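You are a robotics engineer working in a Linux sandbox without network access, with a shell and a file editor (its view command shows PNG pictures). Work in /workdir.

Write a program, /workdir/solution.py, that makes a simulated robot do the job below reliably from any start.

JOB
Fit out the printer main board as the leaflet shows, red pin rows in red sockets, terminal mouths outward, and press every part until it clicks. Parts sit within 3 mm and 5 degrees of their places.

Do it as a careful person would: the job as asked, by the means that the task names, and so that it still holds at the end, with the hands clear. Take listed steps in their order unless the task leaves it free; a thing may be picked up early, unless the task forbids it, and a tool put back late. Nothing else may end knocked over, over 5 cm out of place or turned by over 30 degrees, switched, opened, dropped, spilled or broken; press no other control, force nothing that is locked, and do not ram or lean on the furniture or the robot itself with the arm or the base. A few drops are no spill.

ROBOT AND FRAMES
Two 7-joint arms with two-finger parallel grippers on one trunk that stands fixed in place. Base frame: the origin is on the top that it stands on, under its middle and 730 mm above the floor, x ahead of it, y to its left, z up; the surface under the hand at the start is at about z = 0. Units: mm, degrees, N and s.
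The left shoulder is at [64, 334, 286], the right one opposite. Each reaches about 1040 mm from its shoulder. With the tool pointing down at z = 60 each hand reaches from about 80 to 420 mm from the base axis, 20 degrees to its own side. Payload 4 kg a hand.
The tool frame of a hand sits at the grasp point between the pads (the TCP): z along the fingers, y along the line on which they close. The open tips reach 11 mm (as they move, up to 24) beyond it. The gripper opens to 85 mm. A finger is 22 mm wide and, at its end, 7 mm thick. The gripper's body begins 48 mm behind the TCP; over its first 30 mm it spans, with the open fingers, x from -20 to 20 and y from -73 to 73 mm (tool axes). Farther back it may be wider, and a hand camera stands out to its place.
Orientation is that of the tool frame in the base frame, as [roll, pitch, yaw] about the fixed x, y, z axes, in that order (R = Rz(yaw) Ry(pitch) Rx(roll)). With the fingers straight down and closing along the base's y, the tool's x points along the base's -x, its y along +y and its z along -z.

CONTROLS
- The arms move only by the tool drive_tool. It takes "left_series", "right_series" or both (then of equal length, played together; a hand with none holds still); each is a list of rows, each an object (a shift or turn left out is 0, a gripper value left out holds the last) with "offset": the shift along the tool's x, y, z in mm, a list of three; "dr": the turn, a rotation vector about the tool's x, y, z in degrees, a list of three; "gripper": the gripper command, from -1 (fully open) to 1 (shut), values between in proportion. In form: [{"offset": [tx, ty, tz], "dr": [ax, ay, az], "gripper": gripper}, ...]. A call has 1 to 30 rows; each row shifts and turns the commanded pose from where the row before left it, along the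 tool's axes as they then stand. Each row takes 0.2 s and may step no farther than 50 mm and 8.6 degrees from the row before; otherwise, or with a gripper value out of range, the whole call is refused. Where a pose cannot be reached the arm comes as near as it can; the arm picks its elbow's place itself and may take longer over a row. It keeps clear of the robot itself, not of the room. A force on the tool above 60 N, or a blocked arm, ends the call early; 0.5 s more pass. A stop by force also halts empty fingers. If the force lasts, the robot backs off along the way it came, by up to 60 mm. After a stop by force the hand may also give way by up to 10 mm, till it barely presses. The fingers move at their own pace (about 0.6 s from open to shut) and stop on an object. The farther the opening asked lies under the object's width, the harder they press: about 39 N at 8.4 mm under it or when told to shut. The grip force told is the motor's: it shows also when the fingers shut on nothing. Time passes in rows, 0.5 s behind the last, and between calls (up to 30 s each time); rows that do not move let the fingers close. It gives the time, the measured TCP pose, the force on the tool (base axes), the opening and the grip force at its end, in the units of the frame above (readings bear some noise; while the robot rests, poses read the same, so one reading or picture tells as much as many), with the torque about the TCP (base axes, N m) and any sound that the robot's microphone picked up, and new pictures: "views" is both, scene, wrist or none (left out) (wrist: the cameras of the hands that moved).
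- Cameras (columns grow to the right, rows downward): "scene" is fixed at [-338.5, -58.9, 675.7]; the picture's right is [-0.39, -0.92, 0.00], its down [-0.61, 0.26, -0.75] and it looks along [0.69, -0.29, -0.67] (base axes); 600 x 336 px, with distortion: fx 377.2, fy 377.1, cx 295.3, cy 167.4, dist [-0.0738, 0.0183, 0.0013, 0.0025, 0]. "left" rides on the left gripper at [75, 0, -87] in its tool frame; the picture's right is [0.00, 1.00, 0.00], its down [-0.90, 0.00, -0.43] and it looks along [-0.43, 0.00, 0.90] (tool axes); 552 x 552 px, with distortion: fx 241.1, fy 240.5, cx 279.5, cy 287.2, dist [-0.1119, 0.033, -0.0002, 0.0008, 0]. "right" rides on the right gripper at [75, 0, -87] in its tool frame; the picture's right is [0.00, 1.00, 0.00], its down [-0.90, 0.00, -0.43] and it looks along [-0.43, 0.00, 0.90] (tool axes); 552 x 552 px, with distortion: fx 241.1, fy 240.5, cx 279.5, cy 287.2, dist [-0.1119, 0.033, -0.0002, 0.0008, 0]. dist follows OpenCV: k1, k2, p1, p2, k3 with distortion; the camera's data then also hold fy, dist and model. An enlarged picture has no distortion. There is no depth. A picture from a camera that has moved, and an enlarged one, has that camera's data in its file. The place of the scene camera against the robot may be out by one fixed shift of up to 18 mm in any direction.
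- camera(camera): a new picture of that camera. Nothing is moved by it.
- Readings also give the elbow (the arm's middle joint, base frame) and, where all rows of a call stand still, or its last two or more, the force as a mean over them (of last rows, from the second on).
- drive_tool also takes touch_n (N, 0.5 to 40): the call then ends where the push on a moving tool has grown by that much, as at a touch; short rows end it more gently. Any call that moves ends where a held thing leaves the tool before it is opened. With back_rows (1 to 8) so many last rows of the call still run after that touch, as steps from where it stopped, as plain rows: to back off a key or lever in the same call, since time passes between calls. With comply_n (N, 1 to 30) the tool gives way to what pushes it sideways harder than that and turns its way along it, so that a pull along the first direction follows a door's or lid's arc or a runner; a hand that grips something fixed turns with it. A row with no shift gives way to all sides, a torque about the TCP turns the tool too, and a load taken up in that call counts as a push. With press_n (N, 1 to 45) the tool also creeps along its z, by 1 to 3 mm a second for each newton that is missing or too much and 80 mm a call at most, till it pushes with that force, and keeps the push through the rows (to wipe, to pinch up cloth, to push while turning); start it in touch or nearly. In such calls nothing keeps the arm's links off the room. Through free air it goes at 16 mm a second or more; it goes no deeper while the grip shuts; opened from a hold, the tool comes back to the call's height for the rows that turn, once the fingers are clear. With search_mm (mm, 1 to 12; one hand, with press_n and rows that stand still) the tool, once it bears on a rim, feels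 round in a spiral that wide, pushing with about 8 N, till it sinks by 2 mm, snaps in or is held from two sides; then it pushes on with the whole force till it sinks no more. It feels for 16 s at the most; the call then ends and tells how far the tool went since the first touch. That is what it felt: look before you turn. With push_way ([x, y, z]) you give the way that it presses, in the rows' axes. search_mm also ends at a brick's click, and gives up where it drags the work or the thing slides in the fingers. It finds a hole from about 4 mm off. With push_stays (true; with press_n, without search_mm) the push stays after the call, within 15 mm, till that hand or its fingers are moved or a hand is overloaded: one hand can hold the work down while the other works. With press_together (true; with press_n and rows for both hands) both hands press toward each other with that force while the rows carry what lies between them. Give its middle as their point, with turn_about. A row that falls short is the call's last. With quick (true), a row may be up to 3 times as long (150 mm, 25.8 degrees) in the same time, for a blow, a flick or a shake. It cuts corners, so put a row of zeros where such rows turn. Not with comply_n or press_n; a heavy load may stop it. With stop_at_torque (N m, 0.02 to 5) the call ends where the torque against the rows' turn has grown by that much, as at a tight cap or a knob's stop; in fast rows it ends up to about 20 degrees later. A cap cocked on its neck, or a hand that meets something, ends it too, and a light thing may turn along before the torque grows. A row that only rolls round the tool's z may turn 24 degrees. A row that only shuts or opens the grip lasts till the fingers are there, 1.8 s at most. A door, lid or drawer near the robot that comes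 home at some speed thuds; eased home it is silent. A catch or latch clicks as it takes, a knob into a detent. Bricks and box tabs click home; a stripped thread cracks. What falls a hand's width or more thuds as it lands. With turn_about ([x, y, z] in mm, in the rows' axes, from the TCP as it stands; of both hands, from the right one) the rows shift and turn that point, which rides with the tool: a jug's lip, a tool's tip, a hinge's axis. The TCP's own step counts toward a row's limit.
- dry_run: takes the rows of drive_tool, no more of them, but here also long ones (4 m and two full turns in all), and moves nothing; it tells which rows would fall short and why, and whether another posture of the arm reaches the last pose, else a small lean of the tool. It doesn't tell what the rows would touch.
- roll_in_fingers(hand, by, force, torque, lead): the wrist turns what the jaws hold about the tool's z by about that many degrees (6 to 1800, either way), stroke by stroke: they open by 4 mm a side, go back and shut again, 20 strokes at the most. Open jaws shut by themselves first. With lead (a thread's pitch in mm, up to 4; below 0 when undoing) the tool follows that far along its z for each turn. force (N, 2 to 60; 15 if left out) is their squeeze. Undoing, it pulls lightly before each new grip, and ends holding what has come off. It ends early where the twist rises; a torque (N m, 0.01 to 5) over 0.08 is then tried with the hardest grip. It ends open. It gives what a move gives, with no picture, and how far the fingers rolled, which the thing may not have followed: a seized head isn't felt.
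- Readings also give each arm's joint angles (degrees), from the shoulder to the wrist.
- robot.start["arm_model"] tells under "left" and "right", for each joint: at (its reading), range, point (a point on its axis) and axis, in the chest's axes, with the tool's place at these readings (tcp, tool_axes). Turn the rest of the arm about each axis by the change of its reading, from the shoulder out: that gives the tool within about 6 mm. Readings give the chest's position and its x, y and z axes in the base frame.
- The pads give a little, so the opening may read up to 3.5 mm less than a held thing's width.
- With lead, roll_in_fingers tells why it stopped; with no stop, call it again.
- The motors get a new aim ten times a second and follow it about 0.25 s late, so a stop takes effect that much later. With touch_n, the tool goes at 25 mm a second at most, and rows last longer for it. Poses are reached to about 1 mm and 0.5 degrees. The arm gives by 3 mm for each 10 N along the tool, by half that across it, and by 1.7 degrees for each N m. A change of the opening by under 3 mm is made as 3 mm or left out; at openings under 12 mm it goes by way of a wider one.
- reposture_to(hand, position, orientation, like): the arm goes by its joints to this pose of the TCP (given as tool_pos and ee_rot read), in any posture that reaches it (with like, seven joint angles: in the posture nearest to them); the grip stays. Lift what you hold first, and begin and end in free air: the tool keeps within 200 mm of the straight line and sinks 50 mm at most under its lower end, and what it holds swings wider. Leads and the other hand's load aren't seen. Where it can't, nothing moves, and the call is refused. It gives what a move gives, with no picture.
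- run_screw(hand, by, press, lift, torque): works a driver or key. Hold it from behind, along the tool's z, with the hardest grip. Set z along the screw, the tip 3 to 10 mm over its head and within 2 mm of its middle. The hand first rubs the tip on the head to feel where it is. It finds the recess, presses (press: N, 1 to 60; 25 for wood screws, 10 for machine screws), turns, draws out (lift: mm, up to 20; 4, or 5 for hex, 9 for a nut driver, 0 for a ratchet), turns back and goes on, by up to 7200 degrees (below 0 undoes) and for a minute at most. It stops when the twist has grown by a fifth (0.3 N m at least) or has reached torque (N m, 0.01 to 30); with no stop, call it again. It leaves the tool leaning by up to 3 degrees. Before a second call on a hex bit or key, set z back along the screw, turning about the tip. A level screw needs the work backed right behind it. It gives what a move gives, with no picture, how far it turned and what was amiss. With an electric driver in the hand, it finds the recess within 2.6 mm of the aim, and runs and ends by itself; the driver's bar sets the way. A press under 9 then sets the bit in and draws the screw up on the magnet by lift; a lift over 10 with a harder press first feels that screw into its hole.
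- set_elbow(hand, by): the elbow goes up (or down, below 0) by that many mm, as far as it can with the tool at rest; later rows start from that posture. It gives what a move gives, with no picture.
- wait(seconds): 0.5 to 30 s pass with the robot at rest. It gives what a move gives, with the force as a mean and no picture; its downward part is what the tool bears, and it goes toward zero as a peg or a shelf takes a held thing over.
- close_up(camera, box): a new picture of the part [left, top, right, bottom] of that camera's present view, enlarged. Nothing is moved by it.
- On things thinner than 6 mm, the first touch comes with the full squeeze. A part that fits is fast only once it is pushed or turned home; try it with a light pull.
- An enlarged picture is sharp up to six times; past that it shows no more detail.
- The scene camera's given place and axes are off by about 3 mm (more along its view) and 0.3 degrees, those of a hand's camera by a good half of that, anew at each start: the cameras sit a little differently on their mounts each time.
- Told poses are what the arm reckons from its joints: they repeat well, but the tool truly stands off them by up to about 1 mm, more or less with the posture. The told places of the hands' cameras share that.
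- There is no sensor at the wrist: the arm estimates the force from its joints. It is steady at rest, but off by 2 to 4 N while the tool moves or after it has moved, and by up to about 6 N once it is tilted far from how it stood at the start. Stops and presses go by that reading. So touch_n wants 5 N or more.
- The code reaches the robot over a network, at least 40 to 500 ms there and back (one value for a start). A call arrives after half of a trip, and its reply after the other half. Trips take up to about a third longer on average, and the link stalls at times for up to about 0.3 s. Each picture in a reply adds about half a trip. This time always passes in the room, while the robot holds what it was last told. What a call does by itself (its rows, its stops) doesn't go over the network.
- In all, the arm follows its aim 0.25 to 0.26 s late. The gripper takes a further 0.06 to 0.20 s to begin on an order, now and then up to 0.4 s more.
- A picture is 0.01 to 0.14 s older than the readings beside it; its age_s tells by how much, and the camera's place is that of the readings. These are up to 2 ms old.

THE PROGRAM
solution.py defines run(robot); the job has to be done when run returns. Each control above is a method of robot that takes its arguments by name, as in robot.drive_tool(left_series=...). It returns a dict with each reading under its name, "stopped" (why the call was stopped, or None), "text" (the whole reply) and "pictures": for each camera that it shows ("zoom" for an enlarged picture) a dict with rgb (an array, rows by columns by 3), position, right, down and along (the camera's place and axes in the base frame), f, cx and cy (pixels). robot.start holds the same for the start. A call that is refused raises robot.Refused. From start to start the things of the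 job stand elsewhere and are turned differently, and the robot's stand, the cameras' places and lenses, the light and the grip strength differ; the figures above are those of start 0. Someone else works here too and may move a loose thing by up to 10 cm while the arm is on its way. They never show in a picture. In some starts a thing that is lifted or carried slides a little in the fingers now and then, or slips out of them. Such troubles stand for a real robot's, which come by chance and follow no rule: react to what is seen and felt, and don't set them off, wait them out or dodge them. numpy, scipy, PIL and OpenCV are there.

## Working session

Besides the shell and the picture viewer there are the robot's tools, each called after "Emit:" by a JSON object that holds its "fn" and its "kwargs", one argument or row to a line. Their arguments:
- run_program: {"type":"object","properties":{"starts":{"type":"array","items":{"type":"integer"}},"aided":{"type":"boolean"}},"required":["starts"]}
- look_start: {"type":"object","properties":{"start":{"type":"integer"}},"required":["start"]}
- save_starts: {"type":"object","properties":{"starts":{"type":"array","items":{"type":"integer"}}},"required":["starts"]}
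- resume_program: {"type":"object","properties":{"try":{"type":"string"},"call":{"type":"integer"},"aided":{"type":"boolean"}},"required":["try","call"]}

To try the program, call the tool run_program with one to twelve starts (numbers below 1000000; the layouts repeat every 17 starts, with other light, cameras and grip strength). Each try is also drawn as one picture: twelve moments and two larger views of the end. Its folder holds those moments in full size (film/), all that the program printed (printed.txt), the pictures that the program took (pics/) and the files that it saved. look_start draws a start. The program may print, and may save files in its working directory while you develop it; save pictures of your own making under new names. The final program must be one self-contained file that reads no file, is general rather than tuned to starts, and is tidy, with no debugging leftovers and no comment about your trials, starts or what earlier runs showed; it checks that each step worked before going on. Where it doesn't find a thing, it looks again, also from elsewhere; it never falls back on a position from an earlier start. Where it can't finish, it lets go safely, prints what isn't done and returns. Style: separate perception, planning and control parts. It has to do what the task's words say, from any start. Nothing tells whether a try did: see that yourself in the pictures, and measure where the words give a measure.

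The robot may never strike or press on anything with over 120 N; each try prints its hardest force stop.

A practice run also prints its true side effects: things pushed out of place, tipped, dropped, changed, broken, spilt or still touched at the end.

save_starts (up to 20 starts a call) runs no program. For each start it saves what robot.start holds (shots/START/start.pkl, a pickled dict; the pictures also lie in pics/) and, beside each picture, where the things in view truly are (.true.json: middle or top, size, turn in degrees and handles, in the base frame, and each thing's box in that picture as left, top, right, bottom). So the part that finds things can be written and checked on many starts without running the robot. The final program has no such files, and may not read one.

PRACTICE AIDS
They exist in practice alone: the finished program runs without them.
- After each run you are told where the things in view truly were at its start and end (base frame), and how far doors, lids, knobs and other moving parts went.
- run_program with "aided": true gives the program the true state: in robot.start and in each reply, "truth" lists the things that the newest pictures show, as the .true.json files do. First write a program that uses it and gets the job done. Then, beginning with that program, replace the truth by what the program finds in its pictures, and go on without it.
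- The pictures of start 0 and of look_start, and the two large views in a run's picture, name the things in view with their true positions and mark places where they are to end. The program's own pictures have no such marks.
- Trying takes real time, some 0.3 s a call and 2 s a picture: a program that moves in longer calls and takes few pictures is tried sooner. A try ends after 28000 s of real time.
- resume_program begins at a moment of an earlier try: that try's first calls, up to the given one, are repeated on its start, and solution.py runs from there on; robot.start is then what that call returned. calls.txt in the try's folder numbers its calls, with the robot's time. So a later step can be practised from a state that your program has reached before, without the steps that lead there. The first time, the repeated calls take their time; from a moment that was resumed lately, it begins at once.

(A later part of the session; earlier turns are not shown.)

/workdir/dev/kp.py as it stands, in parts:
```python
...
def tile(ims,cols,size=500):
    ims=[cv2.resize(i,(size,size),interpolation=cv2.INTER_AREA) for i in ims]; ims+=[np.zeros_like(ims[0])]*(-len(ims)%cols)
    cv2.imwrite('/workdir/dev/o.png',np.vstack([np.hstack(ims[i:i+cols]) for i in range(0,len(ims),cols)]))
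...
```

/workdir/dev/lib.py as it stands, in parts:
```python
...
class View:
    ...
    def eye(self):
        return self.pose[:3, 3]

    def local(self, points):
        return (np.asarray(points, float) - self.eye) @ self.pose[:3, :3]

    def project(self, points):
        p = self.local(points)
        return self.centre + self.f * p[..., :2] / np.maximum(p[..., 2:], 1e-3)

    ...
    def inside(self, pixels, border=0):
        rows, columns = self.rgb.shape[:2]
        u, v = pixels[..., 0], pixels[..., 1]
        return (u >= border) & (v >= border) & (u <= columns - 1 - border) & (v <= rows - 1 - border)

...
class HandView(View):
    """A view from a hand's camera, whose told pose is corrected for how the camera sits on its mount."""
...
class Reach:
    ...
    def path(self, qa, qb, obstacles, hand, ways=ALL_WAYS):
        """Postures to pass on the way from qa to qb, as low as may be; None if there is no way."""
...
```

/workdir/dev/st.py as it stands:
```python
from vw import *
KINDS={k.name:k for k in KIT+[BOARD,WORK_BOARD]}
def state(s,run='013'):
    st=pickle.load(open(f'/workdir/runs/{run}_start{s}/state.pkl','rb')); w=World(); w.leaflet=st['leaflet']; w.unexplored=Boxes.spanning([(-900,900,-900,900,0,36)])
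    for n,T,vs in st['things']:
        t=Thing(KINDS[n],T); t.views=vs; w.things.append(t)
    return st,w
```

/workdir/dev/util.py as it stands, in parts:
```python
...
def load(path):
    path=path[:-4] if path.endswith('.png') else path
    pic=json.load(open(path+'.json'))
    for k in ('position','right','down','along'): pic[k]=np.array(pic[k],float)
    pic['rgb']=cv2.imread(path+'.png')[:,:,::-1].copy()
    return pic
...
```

Emit:
{"fn": "run_program", "kwargs": {
  "starts": [4085,4088,4089,4090,4092,4087,4093,4096,4084,4080,4094,4095]
}}

```text
start 4085: the program ran to its end; ended at 1512 s after 737 calls; force stops 0; side effects: none; picture: runs/054_start4085/film.png
truly, at the start (base frame, mm): printer main board middle [263.0, -249.0, 39.0], turned -45.0 degrees; stepper driver middle [252.0, -122.0, 19.0], turned -102.0 degrees; stepper driver middle [83.0, -265.0, 9.0], turned 127.0 degrees; stepper driver middle [110.0, 19.0, 9.0], turned 167.0 degrees; stepper driver middle [83.0, -106.0, 19.0], turned 54.0 degrees; stepper driver middle [204.0, -82.0, 19.0], turned -23.0 degrees; radio module middle [180.0, -29.0, 12.0], turned 43.0 degrees; board fuse middle [270.0, -469.0, 2.0], turned -20.0 degrees; board fuse middle [321.0, -404.0, 14.0], turned 86.0 degrees; terminal block middle [428.0, -276.0, 19.0], turned -154.0 degrees; terminal block middle [384.0, -243.0, 19.0], turned -161.0 degrees; fan bridge middle [81.0, -180.0, 26.0], turned -45.0 degrees; driver fan middle [170.0, -369.0, 7.0], turned -87.0 degrees; main board leaflet middle [430.0, -72.0, 133.0], turned -42.0 degrees; small work board middle [248.0, -247.0, 11.0], turned -45.0 degrees
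truly, at the end (base frame, mm): printer main board middle [264.0, -252.0, 39.0], turned -45.0 degrees; stepper driver middle [247.0, -201.0, 36.0], turned -45.0 degrees; stepper driver middle [314.0, -269.0, 36.0], turned -45.0 degrees; stepper driver middle [298.0, -252.0, 36.0], turned -45.0 degrees; stepper driver middle [281.0, -235.0, 36.0], turned -45.0 degrees; stepper driver middle [264.0, -218.0, 36.0], turned -45.0 degrees; radio module middle [212.0, -236.0, 32.0], turned -45.0 degrees; board fuse middle [247.0, -261.0, 33.0], turned -45.0 degrees; board fuse middle [265.0, -281.0, 33.0], turned -45.0 degrees; terminal block middle [241.0, -285.0, 34.0], turned -45.0 degrees; terminal block middle [276.0, -312.0, 34.0], turned -45.0 degrees; fan bridge middle [281.0, -235.0, 61.0], turned 135.0 degrees; driver fan middle [281.0, -235.0, 68.0], turned -135.0 degrees; main board leaflet middle [430.0, -72.0, 133.0], turned -42.0 degrees
Setback: a move of the left arm ended early: stopped (left hand): the held thing left the tool.
Setback: the stepper driver is not where it was.
All parts are fitted.

start 4088: the program ran to its end; ended at 1636 s after 798 calls; force stops 0; side effects: none; picture: runs/054_start4088/film.png
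truly, at the start (base frame, mm): printer main board middle [263.0, -249.0, 39.0], turned -45.0 degrees; stepper driver middle [189.0, -93.0, 19.0], turned -18.0 degrees; stepper driver middle [122.0, -10.0, 19.0], turned 30.0 degrees; stepper driver middle [307.0, -129.0, 11.0], turned -8.0 degrees; stepper driver middle [213.0, -131.0, 19.0], turned -147.0 degrees; radio module middle [143.0, -127.0, 19.0], turned -75.0 degrees; board fuse middle [384.0, -254.0, 14.0], turned 124.0 degrees; board fuse middle [236.0, -352.0, 14.0], turned 156.0 degrees; terminal block middle [366.0, -305.0, 19.0], turned 141.0 degrees; terminal block middle [181.0, -398.0, 7.0], turned -79.0 degrees; fan bridge middle [81.0, -180.0, 26.0], turned -45.0 degrees; driver fan middle [301.0, -399.0, 19.0], turned -7.0 degrees; main board leaflet middle [477.0, -117.0, 133.0], turned -42.0 degrees
truly, at the end (base frame, mm): printer main board middle [265.0, -250.0, 39.0], turned -44.0 degrees; stepper driver middle [264.0, -216.0, 36.0], turned -44.0 degrees; stepper driver middle [299.0, -249.0, 36.0], turned -44.0 degrees; stepper driver middle [247.0, -199.0, 36.0], turned -44.0 degrees; stepper driver middle [316.0, -266.0, 36.0], turned -44.0 degrees; stepper driver middle [282.0, -232.0, 36.0], turned -44.0 degrees; radio module middle [213.0, -236.0, 31.0], turned -44.0 degrees; board fuse middle [248.0, -260.0, 33.0], turned -44.0 degrees; board fuse middle [267.0, -279.0, 33.0], turned -44.0 degrees; terminal block middle [243.0, -284.0, 34.0], turned -44.0 degrees; terminal block middle [278.0, -310.0, 34.0], turned -45.0 degrees; fan bridge middle [282.0, -232.0, 61.0], turned 136.0 degrees; driver fan middle [282.0, -232.0, 68.0], turned 46.0 degrees; main board leaflet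 middle [477.0, -117.0, 133.0], turned -42.0 degrees
Setback: a move of the left arm ended early: stopped (left hand): the held thing left the tool.
Setback: the orange terminal did not come up with the fingers.
All parts are fitted.

start 4089: the program ran to its end; ended at 1600 s after 805 calls; force stops 0; side effects: none; picture: runs/054_start4089/film.png
truly, at the start (base frame, mm): printer main board middle [263.0, -249.0, 39.0], turned -45.0 degrees; stepper driver middle [133.0, -66.0, 19.0], turned 25.0 degrees; stepper driver middle [155.0, -43.0, 19.0], turned 134.0 degrees; stepper driver middle [288.0, -139.0, 19.0], turned -94.0 degrees; stepper driver middle [96.0, -113.0, 19.0], turned 154.0 degrees; stepper driver middle [171.0, 24.0, 7.0], turned 8.0 degrees; radio module middle [163.0, -156.0, 19.0], turned -45.0 degrees; board fuse middle [255.0, -401.0, 14.0], turned -11.0 degrees; board fuse middle [161.0, -356.0, 2.0], turned -98.0 degrees; terminal block middle [448.0, -307.0, 19.0], turned 171.0 degrees; terminal block middle [201.0, -337.0, 19.0], turned -176.0 degrees; fan bridge middle [81.0, -180.0, 26.0], turned -45.0 degrees; driver fan middle [339.0, -368.0, 19.0], turned -131.0 degrees; main board leaflet middle [390.0, -11.0, 133.0], turned -39.0 degrees; small work board middle [248.0, -247.0, 11.0], turned -45.0 degrees
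truly, at the end (base frame, mm): printer main board middle [266.0, -253.0, 39.0], turned -45.0 degrees; stepper driver middle [283.0, -236.0, 36.0], turned -45.0 degrees; stepper driver middle [300.0, -253.0, 36.0], turned -45.0 degrees; stepper driver middle [249.0, -202.0, 36.0], turned -45.0 degrees; stepper driver middle [266.0, -219.0, 36.0], turned -45.0 degrees; stepper driver middle [317.0, -270.0, 36.0], turned -45.0 degrees; radio module middle [214.0, -238.0, 31.0], turned -45.0 degrees; board fuse middle [249.0, -263.0, 33.0], turned -45.0 degrees; board fuse middle [268.0, -282.0, 33.0], turned -45.0 degrees; terminal block middle [243.0, -287.0, 34.0], turned -45.0 degrees; terminal block middle [279.0, -314.0, 34.0], turned -44.0 degrees; fan bridge middle [283.0, -236.0, 61.0], turned 135.0 degrees; driver fan middle [283.0, -236.0, 68.0], turned -45.0 degrees; main board leaflet middle [390.0, -11.0, 133.0], turned -39.0 degrees
Setback: a move of the left arm ended early: stopped (left hand): the held thing left the tool.
Setback: a move of the left arm ended early: stopped (left hand): the held thing left the tool.
All parts are fitted.

start 4090: the program ran to its end; ended at 1476 s after 708 calls; force stops 0; side effects: none; picture: runs/054_start4090/film.png
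truly, at the start (base frame, mm): printer main board middle [263.0, -249.0, 39.0], turned -45.0 degrees; stepper driver middle [149.0, -166.0, 19.0], turned 72.0 degrees; stepper driver middle [164.0, -274.0, 19.0], turned 14.0 degrees; stepper driver middle [250.0, -69.0, 7.0], turned -90.0 degrees; stepper driver middle [262.0, -123.0, 19.0], turned -98.0 degrees; stepper driver middle [222.0, -31.0, 7.0], turned 0.0 degrees; radio module middle [121.0, 7.0, 12.0], turned -44.0 degrees; board fuse middle [309.0, -185.0, 14.0], turned 106.0 degrees; board fuse middle [388.0, -328.0, 14.0], turned -21.0 degrees; terminal block middle [323.0, -410.0, 19.0], turned -15.0 degrees; terminal block middle [335.0, -160.0, 7.0], turned 138.0 degrees; fan bridge middle [81.0, -180.0, 26.0], turned -45.0 degrees; driver fan middle [252.0, -395.0, 19.0], turned 118.0 degrees; main board leaflet middle [425.0, -51.0, 133.0], turned -42.0 degrees
truly, at the end (base frame, mm): printer main board middle [265.0, -251.0, 39.0], turned -45.0 degrees; stepper driver middle [265.0, -217.0, 36.0], turned -45.0 degrees; stepper driver middle [248.0, -200.0, 36.0], turned -45.0 degrees; stepper driver middle [316.0, -268.0, 36.0], turned -45.0 degrees; stepper driver middle [282.0, -234.0, 36.0], turned -45.0 degrees; stepper driver middle [299.0, -251.0, 36.0], turned -45.0 degrees; radio module middle [213.0, -236.0, 31.0], turned -45.0 degrees; board fuse middle [248.0, -261.0, 33.0], turned -45.0 degrees; board fuse middle [267.0, -280.0, 33.0], turned -45.0 degrees; terminal block middle [242.0, -285.0, 34.0], turned -44.0 degrees; terminal block middle [278.0, -312.0, 34.0], turned -45.0 degrees; fan bridge middle [282.0, -234.0, 61.0], turned 135.0 degrees; driver fan middle [282.0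, -234.0, 68.0], turned -135.0 degrees; main board leaflet middle [425.0, -51.0, 133.0], turned -42.0 degrees
Setback: the radio module is not where it was.
All parts are fitted.

start 4092: the program ran to its end; ended at 1460 s after 759 calls; force stops 0; side effects: none; picture: runs/054_start4092/film.png
truly, at the start (base frame, mm): printer main board middle [263.0, -249.0, 39.0], turned -45.0 degrees; stepper driver middle [136.0, -166.0, 19.0], turned -34.0 degrees; stepper driver middle [148.0, -2.0, 19.0], turned -148.0 degrees; stepper driver middle [243.0, -52.0, 9.0], turned 27.0 degrees; stepper driver middle [33.0, -206.0, 11.0], turned -136.0 degrees; stepper driver middle [131.0, -117.0, 23.0], turned -45.0 degrees; radio module middle [172.0, -71.0, 19.0], turned -168.0 degrees; board fuse middle [267.0, -464.0, 2.0], turned 97.0 degrees; board fuse middle [274.0, -385.0, 14.0], turned 95.0 degrees; terminal block middle [403.0, -271.0, 19.0], turned -60.0 degrees; terminal block middle [171.0, -302.0, 19.0], turned -91.0 degrees; fan bridge middle [81.0, -180.0, 26.0], turned -45.0 degrees; driver fan middle [177.0, -390.0, 7.0], turned 29.0 degrees; main board leaflet middle [464.0, -85.0, 133.0], turned -42.0 degrees; small work board middle [247.0, -247.0, 11.0], turned -45.0 degrees
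truly, at the end (base frame, mm): printer main board middle [264.0, -252.0, 39.0], turned -45.0 degrees; stepper driver middle [298.0, -252.0, 36.0], turned -45.0 degrees; stepper driver middle [281.0, -235.0, 36.0], turned -45.0 degrees; stepper driver middle [264.0, -218.0, 36.0], turned -45.0 degrees; stepper driver middle [315.0, -269.0, 36.0], turned -45.0 degrees; stepper driver middle [247.0, -201.0, 36.0], turned -45.0 degrees; radio module middle [212.0, -237.0, 31.0], turned -45.0 degrees; board fuse middle [247.0, -262.0, 33.0], turned -45.0 degrees; board fuse middle [266.0, -281.0, 33.0], turned -45.0 degrees; terminal block middle [241.0, -286.0, 34.0], turned -45.0 degrees; terminal block middle [277.0, -313.0, 34.0], turned -45.0 degrees; fan bridge middle [281.0, -235.0, 61.0], turned -45.0 degrees; driver fan middle [281.0, -235.0, 68.0], turned 45.0 degrees; main board leaflet middle [464.0, -85.0, 133.0], turned -42.0 degrees
Setback: a move of the left arm ended early: stopped (left hand): the held thing left the tool.
Setback: the fingers did not close on the stepper driver.
Setback: the orange terminal does not show in the fingers as it was taken.
Setback: a move of the left arm ended early: stopped (left hand): the held thing left the tool.
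All parts are fitted.

start 4087: the program ran to its end; ended at 1463 s after 708 calls; force stops 0; side effects: none; picture: runs/054_start4087/film.png
truly, at the start (base frame, mm): printer main board middle [272.0, -236.0, 39.0], turned -45.0 degrees; stepper driver middle [148.0, -138.0, 19.0], turned 54.0 degrees; stepper driver middle [93.0, -251.0, 9.0], turned -32.0 degrees; stepper driver middle [131.0, 21.0, 11.0], turned -96.0 degrees; stepper driver middle [179.0, -56.0, 19.0], turned -156.0 degrees; radio module middle [241.0, -94.0, 19.0], turned -147.0 degrees; board fuse middle [341.0, -185.0, 14.0], turned -78.0 degrees; board fuse middle [375.0, -346.0, 14.0], turned 115.0 degrees; terminal block middle [165.0, -365.0, 7.0], turned -85.0 degrees; terminal block middle [206.0, -412.0, 7.0], turned 28.0 degrees; fan bridge middle [90.0, -168.0, 26.0], turned -45.0 degrees; driver fan middle [244.0, -354.0, 19.0], turned -25.0 degrees; main board leaflet middle [435.0, -53.0, 133.0], turned -38.0 degrees; small work board middle [256.0, -234.0, 11.0], turned -45.0 degrees
truly, at the end (base frame, mm): printer main board middle [274.0, -238.0, 39.0], turned -45.0 degrees; stepper driver middle [257.0, -187.0, 36.0], turned -45.0 degrees; stepper driver middle [274.0, -204.0, 36.0], turned -45.0 degrees; stepper driver middle [324.0, -255.0, 36.0], turned -45.0 degrees; stepper driver middle [291.0, -221.0, 36.0], turned -45.0 degrees; stepper driver middle [307.0, -238.0, 36.0], turned -45.0 degrees; radio module middle [222.0, -223.0, 31.0], turned -46.0 degrees; board fuse middle [257.0, -248.0, 33.0], turned -45.0 degrees; board fuse middle [276.0, -267.0, 33.0], turned -45.0 degrees; terminal block middle [251.0, -272.0, 34.0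], turned -46.0 degrees; terminal block middle [286.0, -299.0, 34.0], turned -46.0 degrees; fan bridge middle [291.0, -221.0, 61.0], turned 135.0 degrees; driver fan middle [291.0, -221.0, 68.0], turned -135.0 degrees; main board leaflet middle [435.0, -53.0, 133.0], turned -38.0 degrees
All parts are fitted.

start 4093: the program ran to its end; ended at 1906 s after 828 calls; force stops 0; side effects: none; picture: runs/054_start4093/film.png
truly, at the start (base frame, mm): printer main board middle [234.0, -451.0, 33.0], turned -41.0 degrees; stepper driver middle [165.0, 12.0, 11.0], turned 44.0 degrees; stepper driver middle [303.0, -151.0, 19.0], turned 64.0 degrees; stepper driver middle [178.0, -263.0, 19.0], turned -67.0 degrees; radio module middle [215.0, -92.0, 19.0], turned -78.0 degrees; board fuse middle [250.0, -308.0, 14.0], turned -102.0 degrees; board fuse middle [320.0, -243.0, 14.0], turned -39.0 degrees; terminal block middle [368.0, -256.0, 19.0], turned 2.0 degrees; terminal block middle [165.0, -344.0, 7.0], turned -177.0 degrees; fan bridge middle [85.0, -176.0, 26.0], turned -45.0 degrees; driver fan middle [293.0, -370.0, 19.0], turned -145.0 degrees; main board leaflet middle [422.0, -82.0, 133.0], turned -46.0 degrees; small work board middle [251.0, -244.0, 11.0], turned -45.0 degrees
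truly, at the end (base frame, mm): printer main board middle [165.0, -480.0, 27.0], turned -40.0 degrees; stepper driver middle [180.0, -461.0, 24.0], turned -40.0 degrees; stepper driver middle [162.0, -446.0, 24.0], turned -40.0 degrees; radio module middle [112.0, -469.0, 19.0], turned -40.0 degrees; board fuse middle [149.0, -491.0, 21.0], turned -40.0 degrees; board fuse middle [170.0, -509.0, 21.0], turned -40.0 degrees; terminal block middle [145.0, -515.0, 22.0], turned -41.0 degrees; terminal block middle [183.0, -539.0, 22.0], turned -41.0 degrees; fan bridge middle [180.0, -461.0, 49.0], turned -40.0 degrees; driver fan middle [180.0, -461.0, 56.0], turned -131.0 degrees; main board leaflet middle [422.0, -82.0, 133.0], turned -46.0 degrees
Setback: the main board is not where it seemed to be.
All parts are fitted.

start 4096: the program ran to its end; ended at 1540 s after 721 calls; force stops 0; side effects: none; picture: runs/054_start4096/film.png
truly, at the start (base frame, mm): printer main board middle [203.0, -421.0, 33.0], turned 134.0 degrees; stepper driver middle [178.0, -31.0, 19.0], turned -152.0 degrees; stepper driver middle [105.0, -57.0, 19.0], turned -8.0 degrees; stepper driver middle [142.0, -74.0, 19.0], turned -147.0 degrees; stepper driver middle [252.0, -126.0, 19.0], turned -35.0 degrees; stepper driver middle [139.0, 45.0, 9.0], turned 112.0 degrees; radio module middle [206.0, -177.0, 19.0], turned -122.0 degrees; board fuse middle [372.0, -324.0, 14.0], turned -54.0 degrees; board fuse middle [334.0, -239.0, 14.0], turned 125.0 degrees; terminal block middle [228.0, -281.0, 19.0], turned 39.0 degrees; terminal block middle [469.0, -299.0, 12.0], turned 32.0 degrees; fan bridge middle [81.0, -180.0, 26.0], turned -45.0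 degrees; driver fan middle [302.0, -366.0, 19.0], turned -107.0 degrees; main board leaflet middle [443.0, -95.0, 133.0], turned -45.0 degrees; small work board middle [247.0, -247.0, 11.0], turned -45.0 degrees
truly, at the end (base frame, mm): printer main board middle [208.0, -479.0, 27.0], turned 136.0 degrees; stepper driver middle [174.0, -479.0, 24.0], turned 136.0 degrees; stepper driver middle [209.0, -512.0, 24.0], turned 136.0 degrees; stepper driver middle [192.0, -496.0, 24.0], turned 136.0 degrees; radio module middle [260.0, -493.0, 19.0], turned 136.0 degrees; board fuse middle [225.0, -469.0, 21.0], turned 136.0 degrees; board fuse middle [206.0, -450.0, 21.0], turned -44.0 degrees; terminal block middle [230.0, -444.0, 22.0], turned 136.0 degrees; terminal block middle [195.0, -418.0, 22.0], turned 136.0 degrees; fan bridge middle [192.0, -496.0, 49.0], turned 136.0 degrees; driver fan middle [192.0, -496.0, 56.0], turned -134.0 degrees; main board leaflet middle [443.0, -95.0, 133.0], turned -45.0 degrees
All parts are fitted.

start 4084: the program ran to its end; ended at 1443 s after 724 calls; force stops 0; side effects: none; picture: runs/054_start4084/film.png
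truly, at the start (base frame, mm): printer main board middle [256.0, -239.0, 39.0], turned -46.0 degrees; stepper driver middle [110.0, -28.0, 19.0], turned -165.0 degrees; stepper driver middle [167.0, -50.0, 19.0], turned 5.0 degrees; stepper driver middle [159.0, 48.0, 7.0], turned 102.0 degrees; stepper driver middle [15.0, -179.0, 11.0], turned 80.0 degrees; stepper driver middle [-17.0, -148.0, 12.0], turned -137.0 degrees; radio module middle [106.0, -96.0, 19.0], turned -117.0 degrees; board fuse middle [406.0, -305.0, 14.0], turned -63.0 degrees; board fuse middle [339.0, -319.0, 14.0], turned 60.0 degrees; terminal block middle [250.0, -350.0, 19.0], turned -146.0 degrees; terminal block middle [371.0, -248.0, 19.0], turned -117.0 degrees; fan bridge middle [76.0, -168.0, 26.0], turned -46.0 degrees; driver fan middle [260.0, -435.0, 15.0], turned -32.0 degrees; main board leaflet middle [437.0, -77.0, 133.0], turned -43.0 degrees; small work board middle [241.0, -238.0, 11.0], turned -46.0 degrees
truly, at the end (base frame, mm): printer main board middle [256.0, -239.0, 39.0], turned -46.0 degrees; stepper driver middle [290.0, -240.0, 36.0], turned -46.0 degrees; stepper driver middle [273.0, -223.0, 36.0], turned -46.0 degrees; stepper driver middle [256.0, -205.0, 36.0], turned -47.0 degrees; stepper driver middle [306.0, -257.0, 36.0], turned -46.0 degrees; stepper driver middle [240.0, -188.0, 36.0], turned -46.0 degrees; radio module middle [204.0, -223.0, 31.0], turned -46.0 degrees; board fuse middle [239.0, -249.0, 33.0], turned -46.0 degrees; board fuse middle [258.0, -269.0, 33.0], turned -46.0 degrees; terminal block middle [232.0, -273.0, 34.0], turned -46.0 degrees; terminal block middle [267.0, -300.0, 34.0], turned -46.0 degrees; fan bridge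 middle [273.0, -223.0, 61.0], turned 134.0 degrees; driver fan middle [273.0, -223.0, 68.0], turned 44.0 degrees; main board leaflet middle [437.0, -77.0, 133.0], turned -43.0 degrees
Setback: the fan does not show in the fingers as it was taken.
All parts are fitted.

start 4080: the program ran to its end; ended at 1579 s after 659 calls; force stops 0; side effects: none; picture: runs/054_start4080/film.png
truly, at the start (base frame, mm): printer main board middle [263.0, -249.0, 39.0], turned -45.0 degrees; stepper driver middle [228.0, -79.0, 19.0], turned -162.0 degrees; stepper driver middle [211.0, -18.0, 7.0], turned -24.0 degrees; stepper driver middle [209.0, -110.0, 23.0], turned -45.0 degrees; stepper driver middle [169.0, 15.0, 11.0], turned 43.0 degrees; radio module middle [105.0, -28.0, 19.0], turned -9.0 degrees; board fuse middle [205.0, -341.0, 14.0], turned -173.0 degrees; board fuse middle [327.0, -176.0, 14.0], turned 143.0 degrees; terminal block middle [303.0, -386.0, 19.0], turned 43.0 degrees; terminal block middle [339.0, -335.0, 19.0], turned -79.0 degrees; fan bridge middle [81.0, -180.0, 26.0], turned -45.0 degrees; driver fan middle [227.0, -397.0, 15.0], turned -52.0 degrees; main board leaflet middle [470.0, -93.0, 133.0], turned -50.0 degrees
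truly, at the end (base frame, mm): printer main board middle [264.0, -251.0, 39.0], turned -46.0 degrees; stepper driver middle [315.0, -268.0, 36.0], turned -45.0 degrees; stepper driver middle [282.0, -234.0, 36.0], turned -46.0 degrees; stepper driver middle [265.0, -217.0, 36.0], turned -46.0 degrees; stepper driver middle [298.0, -251.0, 36.0], turned -46.0 degrees; stepper driver middle [248.0, -200.0, 36.0], turned -45.0 degrees; radio module middle [213.0, -236.0, 31.0], turned -46.0 degrees; board fuse middle [248.0, -261.0, 33.0], turned -46.0 degrees; board fuse middle [267.0, -280.0, 33.0], turned -46.0 degrees; terminal block middle [241.0, -285.0, 34.0], turned -46.0 degrees; terminal block middle [277.0, -312.0, 34.0], turned -46.0 degrees; fan bridge middle [282.0, -234.0, 61.0], turned 134.0 degrees; driver fan middle [282.0, -234.0, 68.0], turned -46.0 degrees; main board leaflet middle [470.0, -93.0, 133.0], turned -50.0 degrees
Setback: no free way for the left arm.
All parts are fitted.

start 4094: the program ran to its end; ended at 1510 s after 653 calls; force stops 0; side effects: none; picture: runs/054_start4094/film.png
truly, at the start (base frame, mm): printer main board middle [298.0, -229.0, 39.0], turned -45.0 degrees; stepper driver middle [167.0, 35.0, 13.0], turned 135.0 degrees; stepper driver middle [189.0, -266.0, 19.0], turned 165.0 degrees; stepper driver middle [187.0, -11.0, 19.0], turned -20.0 degrees; stepper driver middle [247.0, -59.0, 19.0], turned -143.0 degrees; stepper driver middle [311.0, -72.0, 7.0], turned 46.0 degrees; radio module middle [198.0, -136.0, 19.0], turned -45.0 degrees; board fuse middle [353.0, -334.0, 14.0], turned 105.0 degrees; board fuse middle [230.0, -292.0, 14.0], turned 153.0 degrees; terminal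 block middle [374.0, -181.0, 19.0], turned -107.0 degrees; terminal block middle [214.0, -357.0, 7.0], turned 166.0 degrees; fan bridge middle [116.0, -160.0, 26.0], turned -45.0 degrees; driver fan middle [261.0, -393.0, 14.0], turned -76.0 degrees; main board leaflet middle [489.0, -90.0, 133.0], turned -43.0 degrees; small work board middle [282.0, -228.0, 11.0], turned -45.0 degrees
truly, at the end (base frame, mm): printer main board middle [299.0, -232.0, 39.0], turned -45.0 degrees; stepper driver middle [350.0, -249.0, 36.0], turned -45.0 degrees; stepper driver middle [333.0, -232.0, 36.0], turned -45.0 degrees; stepper driver middle [317.0, -215.0, 36.0], turned -45.0 degrees; stepper driver middle [283.0, -181.0, 36.0], turned -45.0 degrees; stepper driver middle [300.0, -198.0, 36.0], turned -45.0 degrees; radio module middle [248.0, -217.0, 31.0], turned -46.0 degrees; board fuse middle [282.0, -242.0, 33.0], turned -45.0 degrees; board fuse middle [302.0, -261.0, 33.0], turned -45.0 degrees; terminal block middle [277.0, -266.0, 34.0], turned -45.0 degrees; terminal block middle [312.0, -293.0, 34.0], turned -46.0 degrees; fan bridge middle [317.0, -215.0, 61.0], turned 134.0 degrees; driver fan middle [317.0, -215.0, 68.0], turned -46.0 degrees; main board leaflet middle [491.0, -89.0, 133.0], turned -43.0 degrees
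All parts are fitted.

start 4095: the program ran to its end; ended at 1710 s after 790 calls; force stops 0; side effects: none; picture: runs/054_start4095/film.png
truly, at the start (base frame, mm): printer main board middle [263.0, -249.0, 39.0], turned -45.0 degrees; stepper driver middle [111.0, -40.0, 19.0], turned -4.0 degrees; stepper driver middle [159.0, 20.0, 7.0], turned 13.0 degrees; stepper driver middle [275.0, -112.0, 11.0], turned 44.0 degrees; stepper driver middle [174.0, -104.0, 19.0], turned 37.0 degrees; stepper driver middle [86.0, -87.0, 19.0], turned -55.0 degrees; radio module middle [173.0, -41.0, 19.0], turned 116.0 degrees; board fuse middle [401.0, -226.0, 2.0], turned 20.0 degrees; board fuse middle [366.0, -372.0, 14.0], turned 20.0 degrees; terminal block middle [341.0, -200.0, 19.0], turned 104.0 degrees; terminal block middle [217.0, -434.0, 7.0], turned -83.0 degrees; fan bridge middle [81.0, -180.0, 26.0], turned -45.0 degrees; driver fan middle [280.0, -482.0, 7.0], turned 18.0 degrees; main board leaflet middle [510.0, -177.0, 133.0], turned -46.0 degrees; small work board middle [247.0, -247.0, 11.0], turned -45.0 degrees
truly, at the end (base frame, mm): printer main board middle [265.0, -249.0, 39.0], turned -45.0 degrees; stepper driver middle [316.0, -266.0, 36.0], turned -45.0 degrees; stepper driver middle [282.0, -232.0, 36.0], turned -45.0 degrees; stepper driver middle [299.0, -249.0, 36.0], turned -45.0 degrees; stepper driver middle [265.0, -215.0, 36.0], turned -45.0 degrees; stepper driver middle [248.0, -198.0, 36.0], turned -45.0 degrees; radio module middle [213.0, -234.0, 31.0], turned -45.0 degrees; board fuse middle [248.0, -259.0, 33.0], turned 135.0 degrees; board fuse middle [267.0, -278.0, 33.0], turned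 -45.0 degrees; terminal block middle [242.0, -283.0, 34.0], turned -45.0 degrees; terminal block middle [277.0, -310.0, 34.0], turned -45.0 degrees; fan bridge middle [282.0, -232.0, 61.0], turned 135.0 degrees; driver fan middle [282.0, -232.0, 68.0], turned 45.0 degrees
Setback: the red fuse did not come along with the finger tips.
Setback: the red fuse did not come along with the finger tips.
Setback: a move of the right arm ended early: stopped (right hand): the held thing left the tool.
All parts are fitted.
```

```bash
cd /workdir; cmp solution.py dev/solution_054.py && echo "solution.py is the version of run 054"; for s in 4093 4096; do echo $s; ls runs/054_start$s/film; ls runs/054_start$s/pics | grep png | head -30 | tr '\n' ' '; echo; head -45 runs/054_start$s/calls.txt | awk '{printf "%s:%s:%s ", $1,int($2),substr($4,1,5)}'; echo; done
```

```text
solution.py is the version of run 054
4093
00_0s.png
01_83s.png
02_187s.png
03_338s.png
04_547s.png
05_688s.png
06_926s.png
07_1180s.png
08_1434s.png
09_1606s.png
10_1762s.png
11_1906s.png
000_left.png 000_right.png 000_scene.png 010_zoom.png 011_zoom.png 019_zoom.png 020_scene.png 022_zoom.png 024_zoom.png 025_zoom.png 027_scene.png 030_zoom.png 033_zoom.png 037_zoom.png 046_zoom.png 057_zoom.png 063_zoom.png 070_zoom.png 071_zoom.png 077_zoom.png 078_scene.png 080_zoom.png 082_zoom.png 083_zoom.png 084_scene.png 088_zoom.png 093_zoom.png 097_zoom.png 101_zoom.png 102_scene.png 
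1:1:drive 2:2:drive 3:3:drive 4:6:repos 5:9:repos 6:13:repos 7:15:repos 8:15:close 9:16:close 10:19:repos 11:20:repos 12:22:repos 13:26:repos 14:29:repos 15:29:close 16:30:camer 17:32:repos 18:32:close 19:34:repos 20:34:close 21:35:close 22:40:camer 23:42:repos 24:44:repos 25:45:close 26:53:repos 27:53:close 28:56:repos 29:58:repos 30:58:close 31:61:repos 32:63:repos 33:65:repos 34:67:repos 35:69:repos 36:73:repos 37:73:close 38:82:repos 39:84:repos 40:86:repos 41:88:repos 42:89:repos 43:92:repos 44:93:repos 45:93:close 
4096
00_0s.png
01_79s.png
02_186s.png
03_303s.png
04_496s.png
05_648s.png
06_746s.png
07_922s.png
08_1127s.png
09_1260s.png
10_1400s.png
11_1540s.png
000_left.png 000_right.png 000_scene.png 007_zoom.png 008_zoom.png 016_zoom.png 017_scene.png 019_zoom.png 021_zoom.png 022_zoom.png 023_scene.png 028_zoom.png 031_zoom.png 033_zoom.png 039_zoom.png 042_zoom.png 043_scene.png 051_zoom.png 054_zoom.png 056_zoom.png 059_zoom.png 060_scene.png 064_zoom.png 070_zoom.png 071_scene.png 074_zoom.png 077_zoom.png 078_scene.png 080_zoom.png 085_zoom.png 
1:1:drive 2:6:repos 3:9:repos 4:11:repos 5:11:close 6:11:close 7:14:repos 8:16:repos 9:19:repos 10:22:repos 11:25:repos 12:26:close 13:26:camer 14:28:repos 15:28:close 16:29:repos 17:29:close 18:30:close 19:33:camer 20:36:repos 21:38:repos 22:40:repos 23:40:close 24:47:repos 25:48:close 26:50:repos 27:50:close 28:53:repos 29:59:repos 30:62:repos 31:62:close 32:71:repos 33:71:close 34:78:camer 35:82:repos 36:84:repos 37:89:repos 38:92:repos 39:95:repos 40:95:close 41:103:repos 42:103:close 43:106:repos 44:106:close 45:116:repos 
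```

View /workdir/runs/054_start4093/film.png

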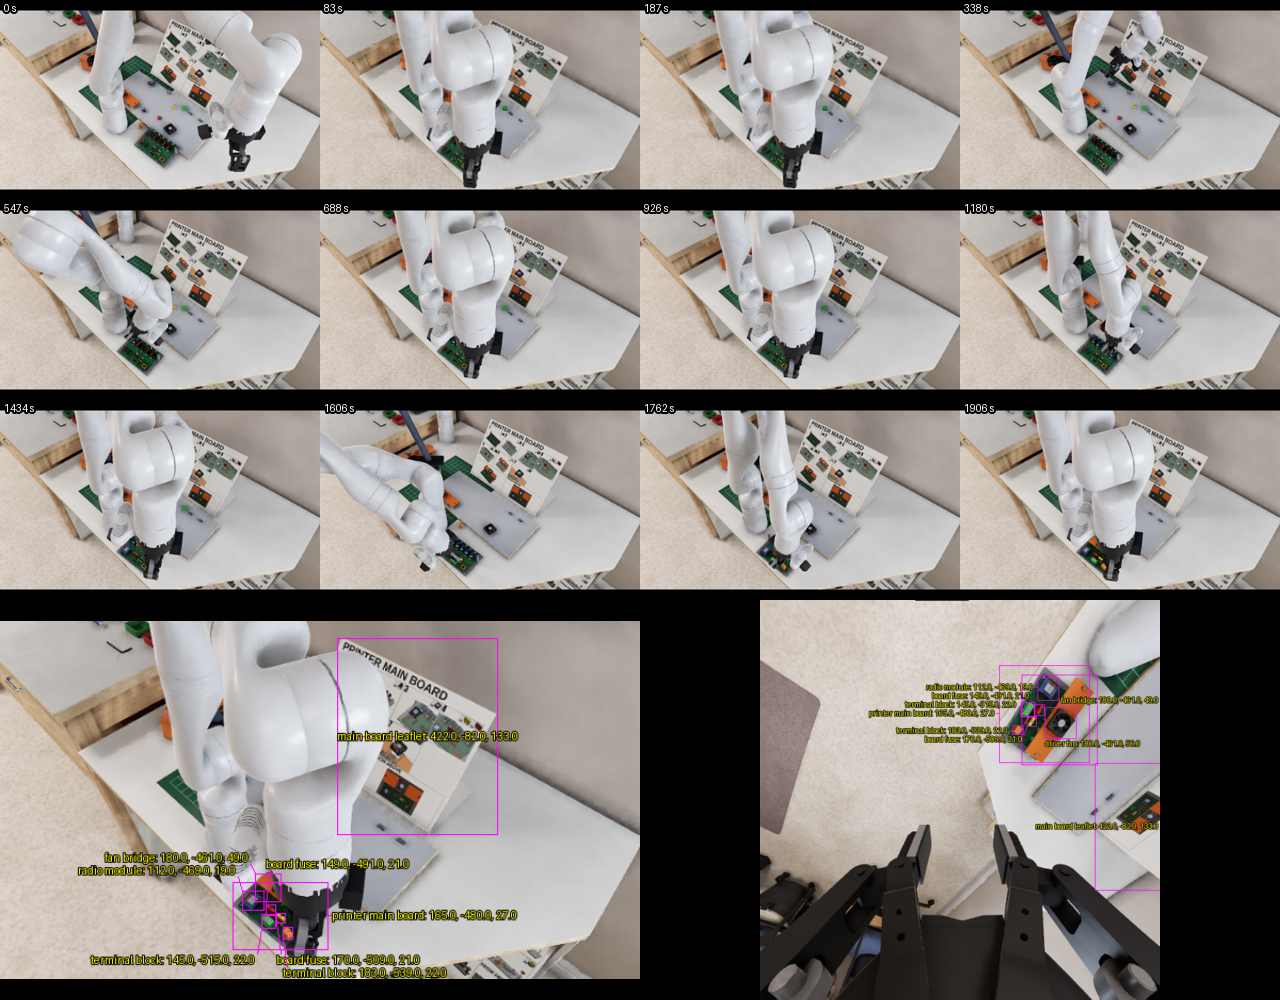

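View /workdir/runs/054_start4096/film.png

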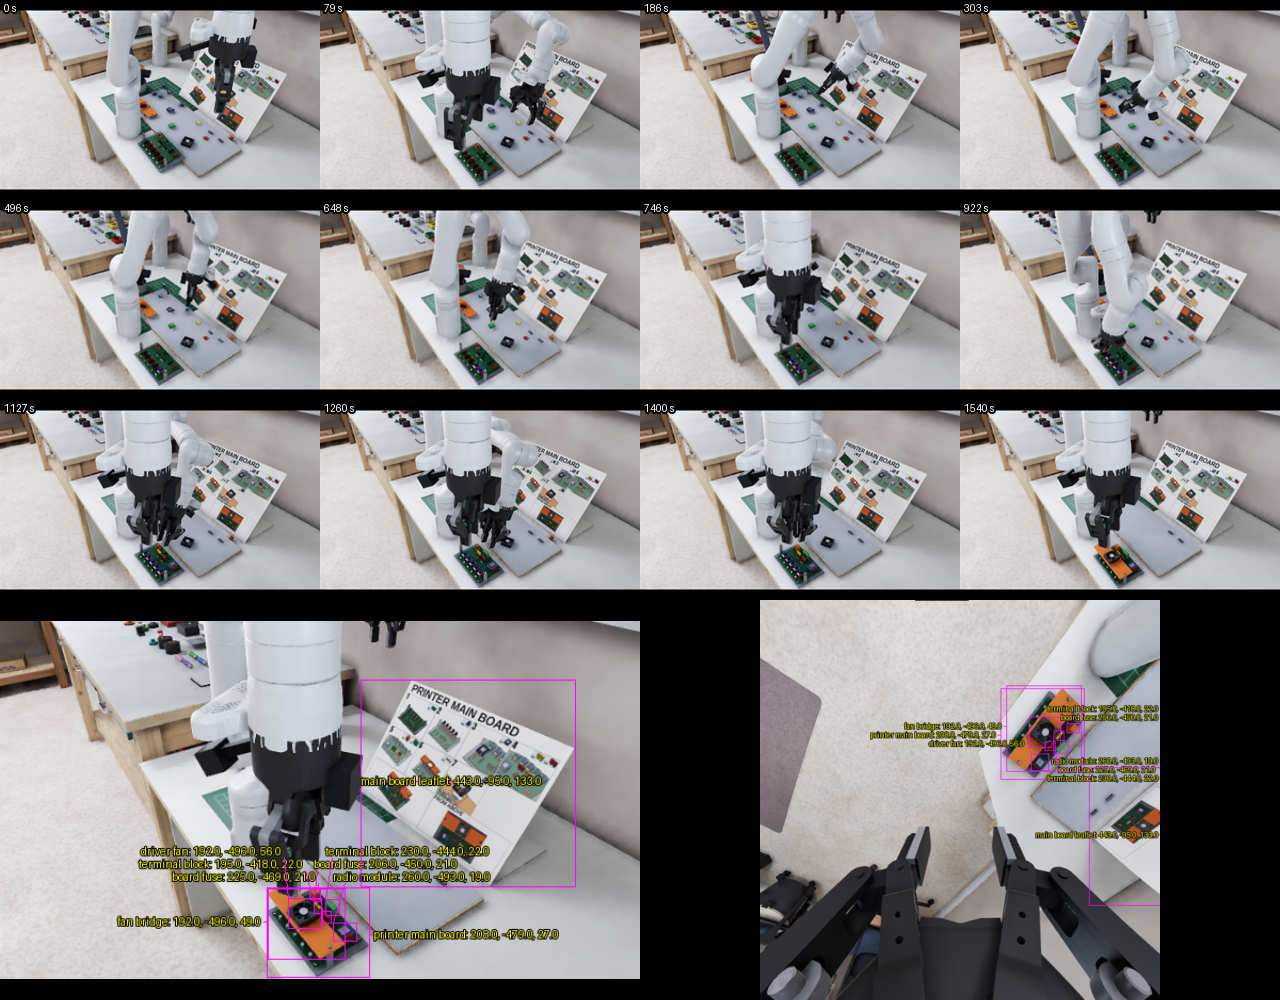

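```bash
cd /workdir/dev; export OMP_NUM_THREADS=1; cat > t124.py <<'E'
from kp import *
import util,os
ims=[]
for s,ns,P0,P1 in ((4093,(10,22,25,30,33,37),(234,-451,20),(165,-480,14)),(4096,(7,19,22,28,31,33),(203,-421,20),(208,-479,14))):
    for n in ns:
        pic=util.load(f'/workdir/runs/054_start{s}/pics/{n:03d}_zoom.png'); v=HandView(pic,np.eye(4),85)
        im=v.rgb[:,:,::-1].copy()
        for P,c in ((P0,(255,0,255)),(P1,(255,255,0))):
            if v.local(np.array(P,float))[2]>10: cv2.circle(im,tuple(int(a) for a in v.project(np.array(P,float))),9,c,-1)
        cv2.putText(im,f'{s} {n} z{v.tool[2,3]:.0f}',(4,36),0,1.2,(0,0,255),3); ims.append(im); print(s,n,'tcp',v.tool[:3,3].round())
tile(ims,6,250); os.replace('o.png','o1.png')
ims=[]
for s,P in ((4093,(180,-461,24)),(4096,(192,-496,24))):
    c=[]
    for f in sorted(glob.glob(f'/workdir/runs/054_start{s}/pics/*_zoom.png')):
        v=HandView(util.load(f),np.eye(4),85); P=np.array(P,float)
        if v.local(P)[2]>10 and v.inside(v.project(P),60): c.append((os.path.basename(f)[:3],v))
    for n,v in c[-8:-2]:
        im=v.rgb[:,:,::-1].copy(); cv2.putText(im,f'{s} {n}',(4,30),0,1,(0,255,255),2); ims.append(im)
tile(ims,4,380)
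E
python3 t124.py
```

```text
4093 10 tcp [ 375. -388.  345.]
4093 22 tcp [ 226. -127.  345.]
4093 25 tcp [ 128. -142.  345.]
4093 30 tcp [ 280. -306.  143.]
4093 33 tcp [ 303. -374.  152.]
4093 37 tcp [ 239. -401.  103.]
4096 7 tcp [ 374. -389.  345.]
4096 19 tcp [ 226. -127.  345.]
4096 22 tcp [ 127. -142.  345.]
4096 28 tcp [ 250. -321.  142.]
4096 31 tcp [ 273. -388.  152.]
4096 33 tcp [ 225. -416.  103.]
```

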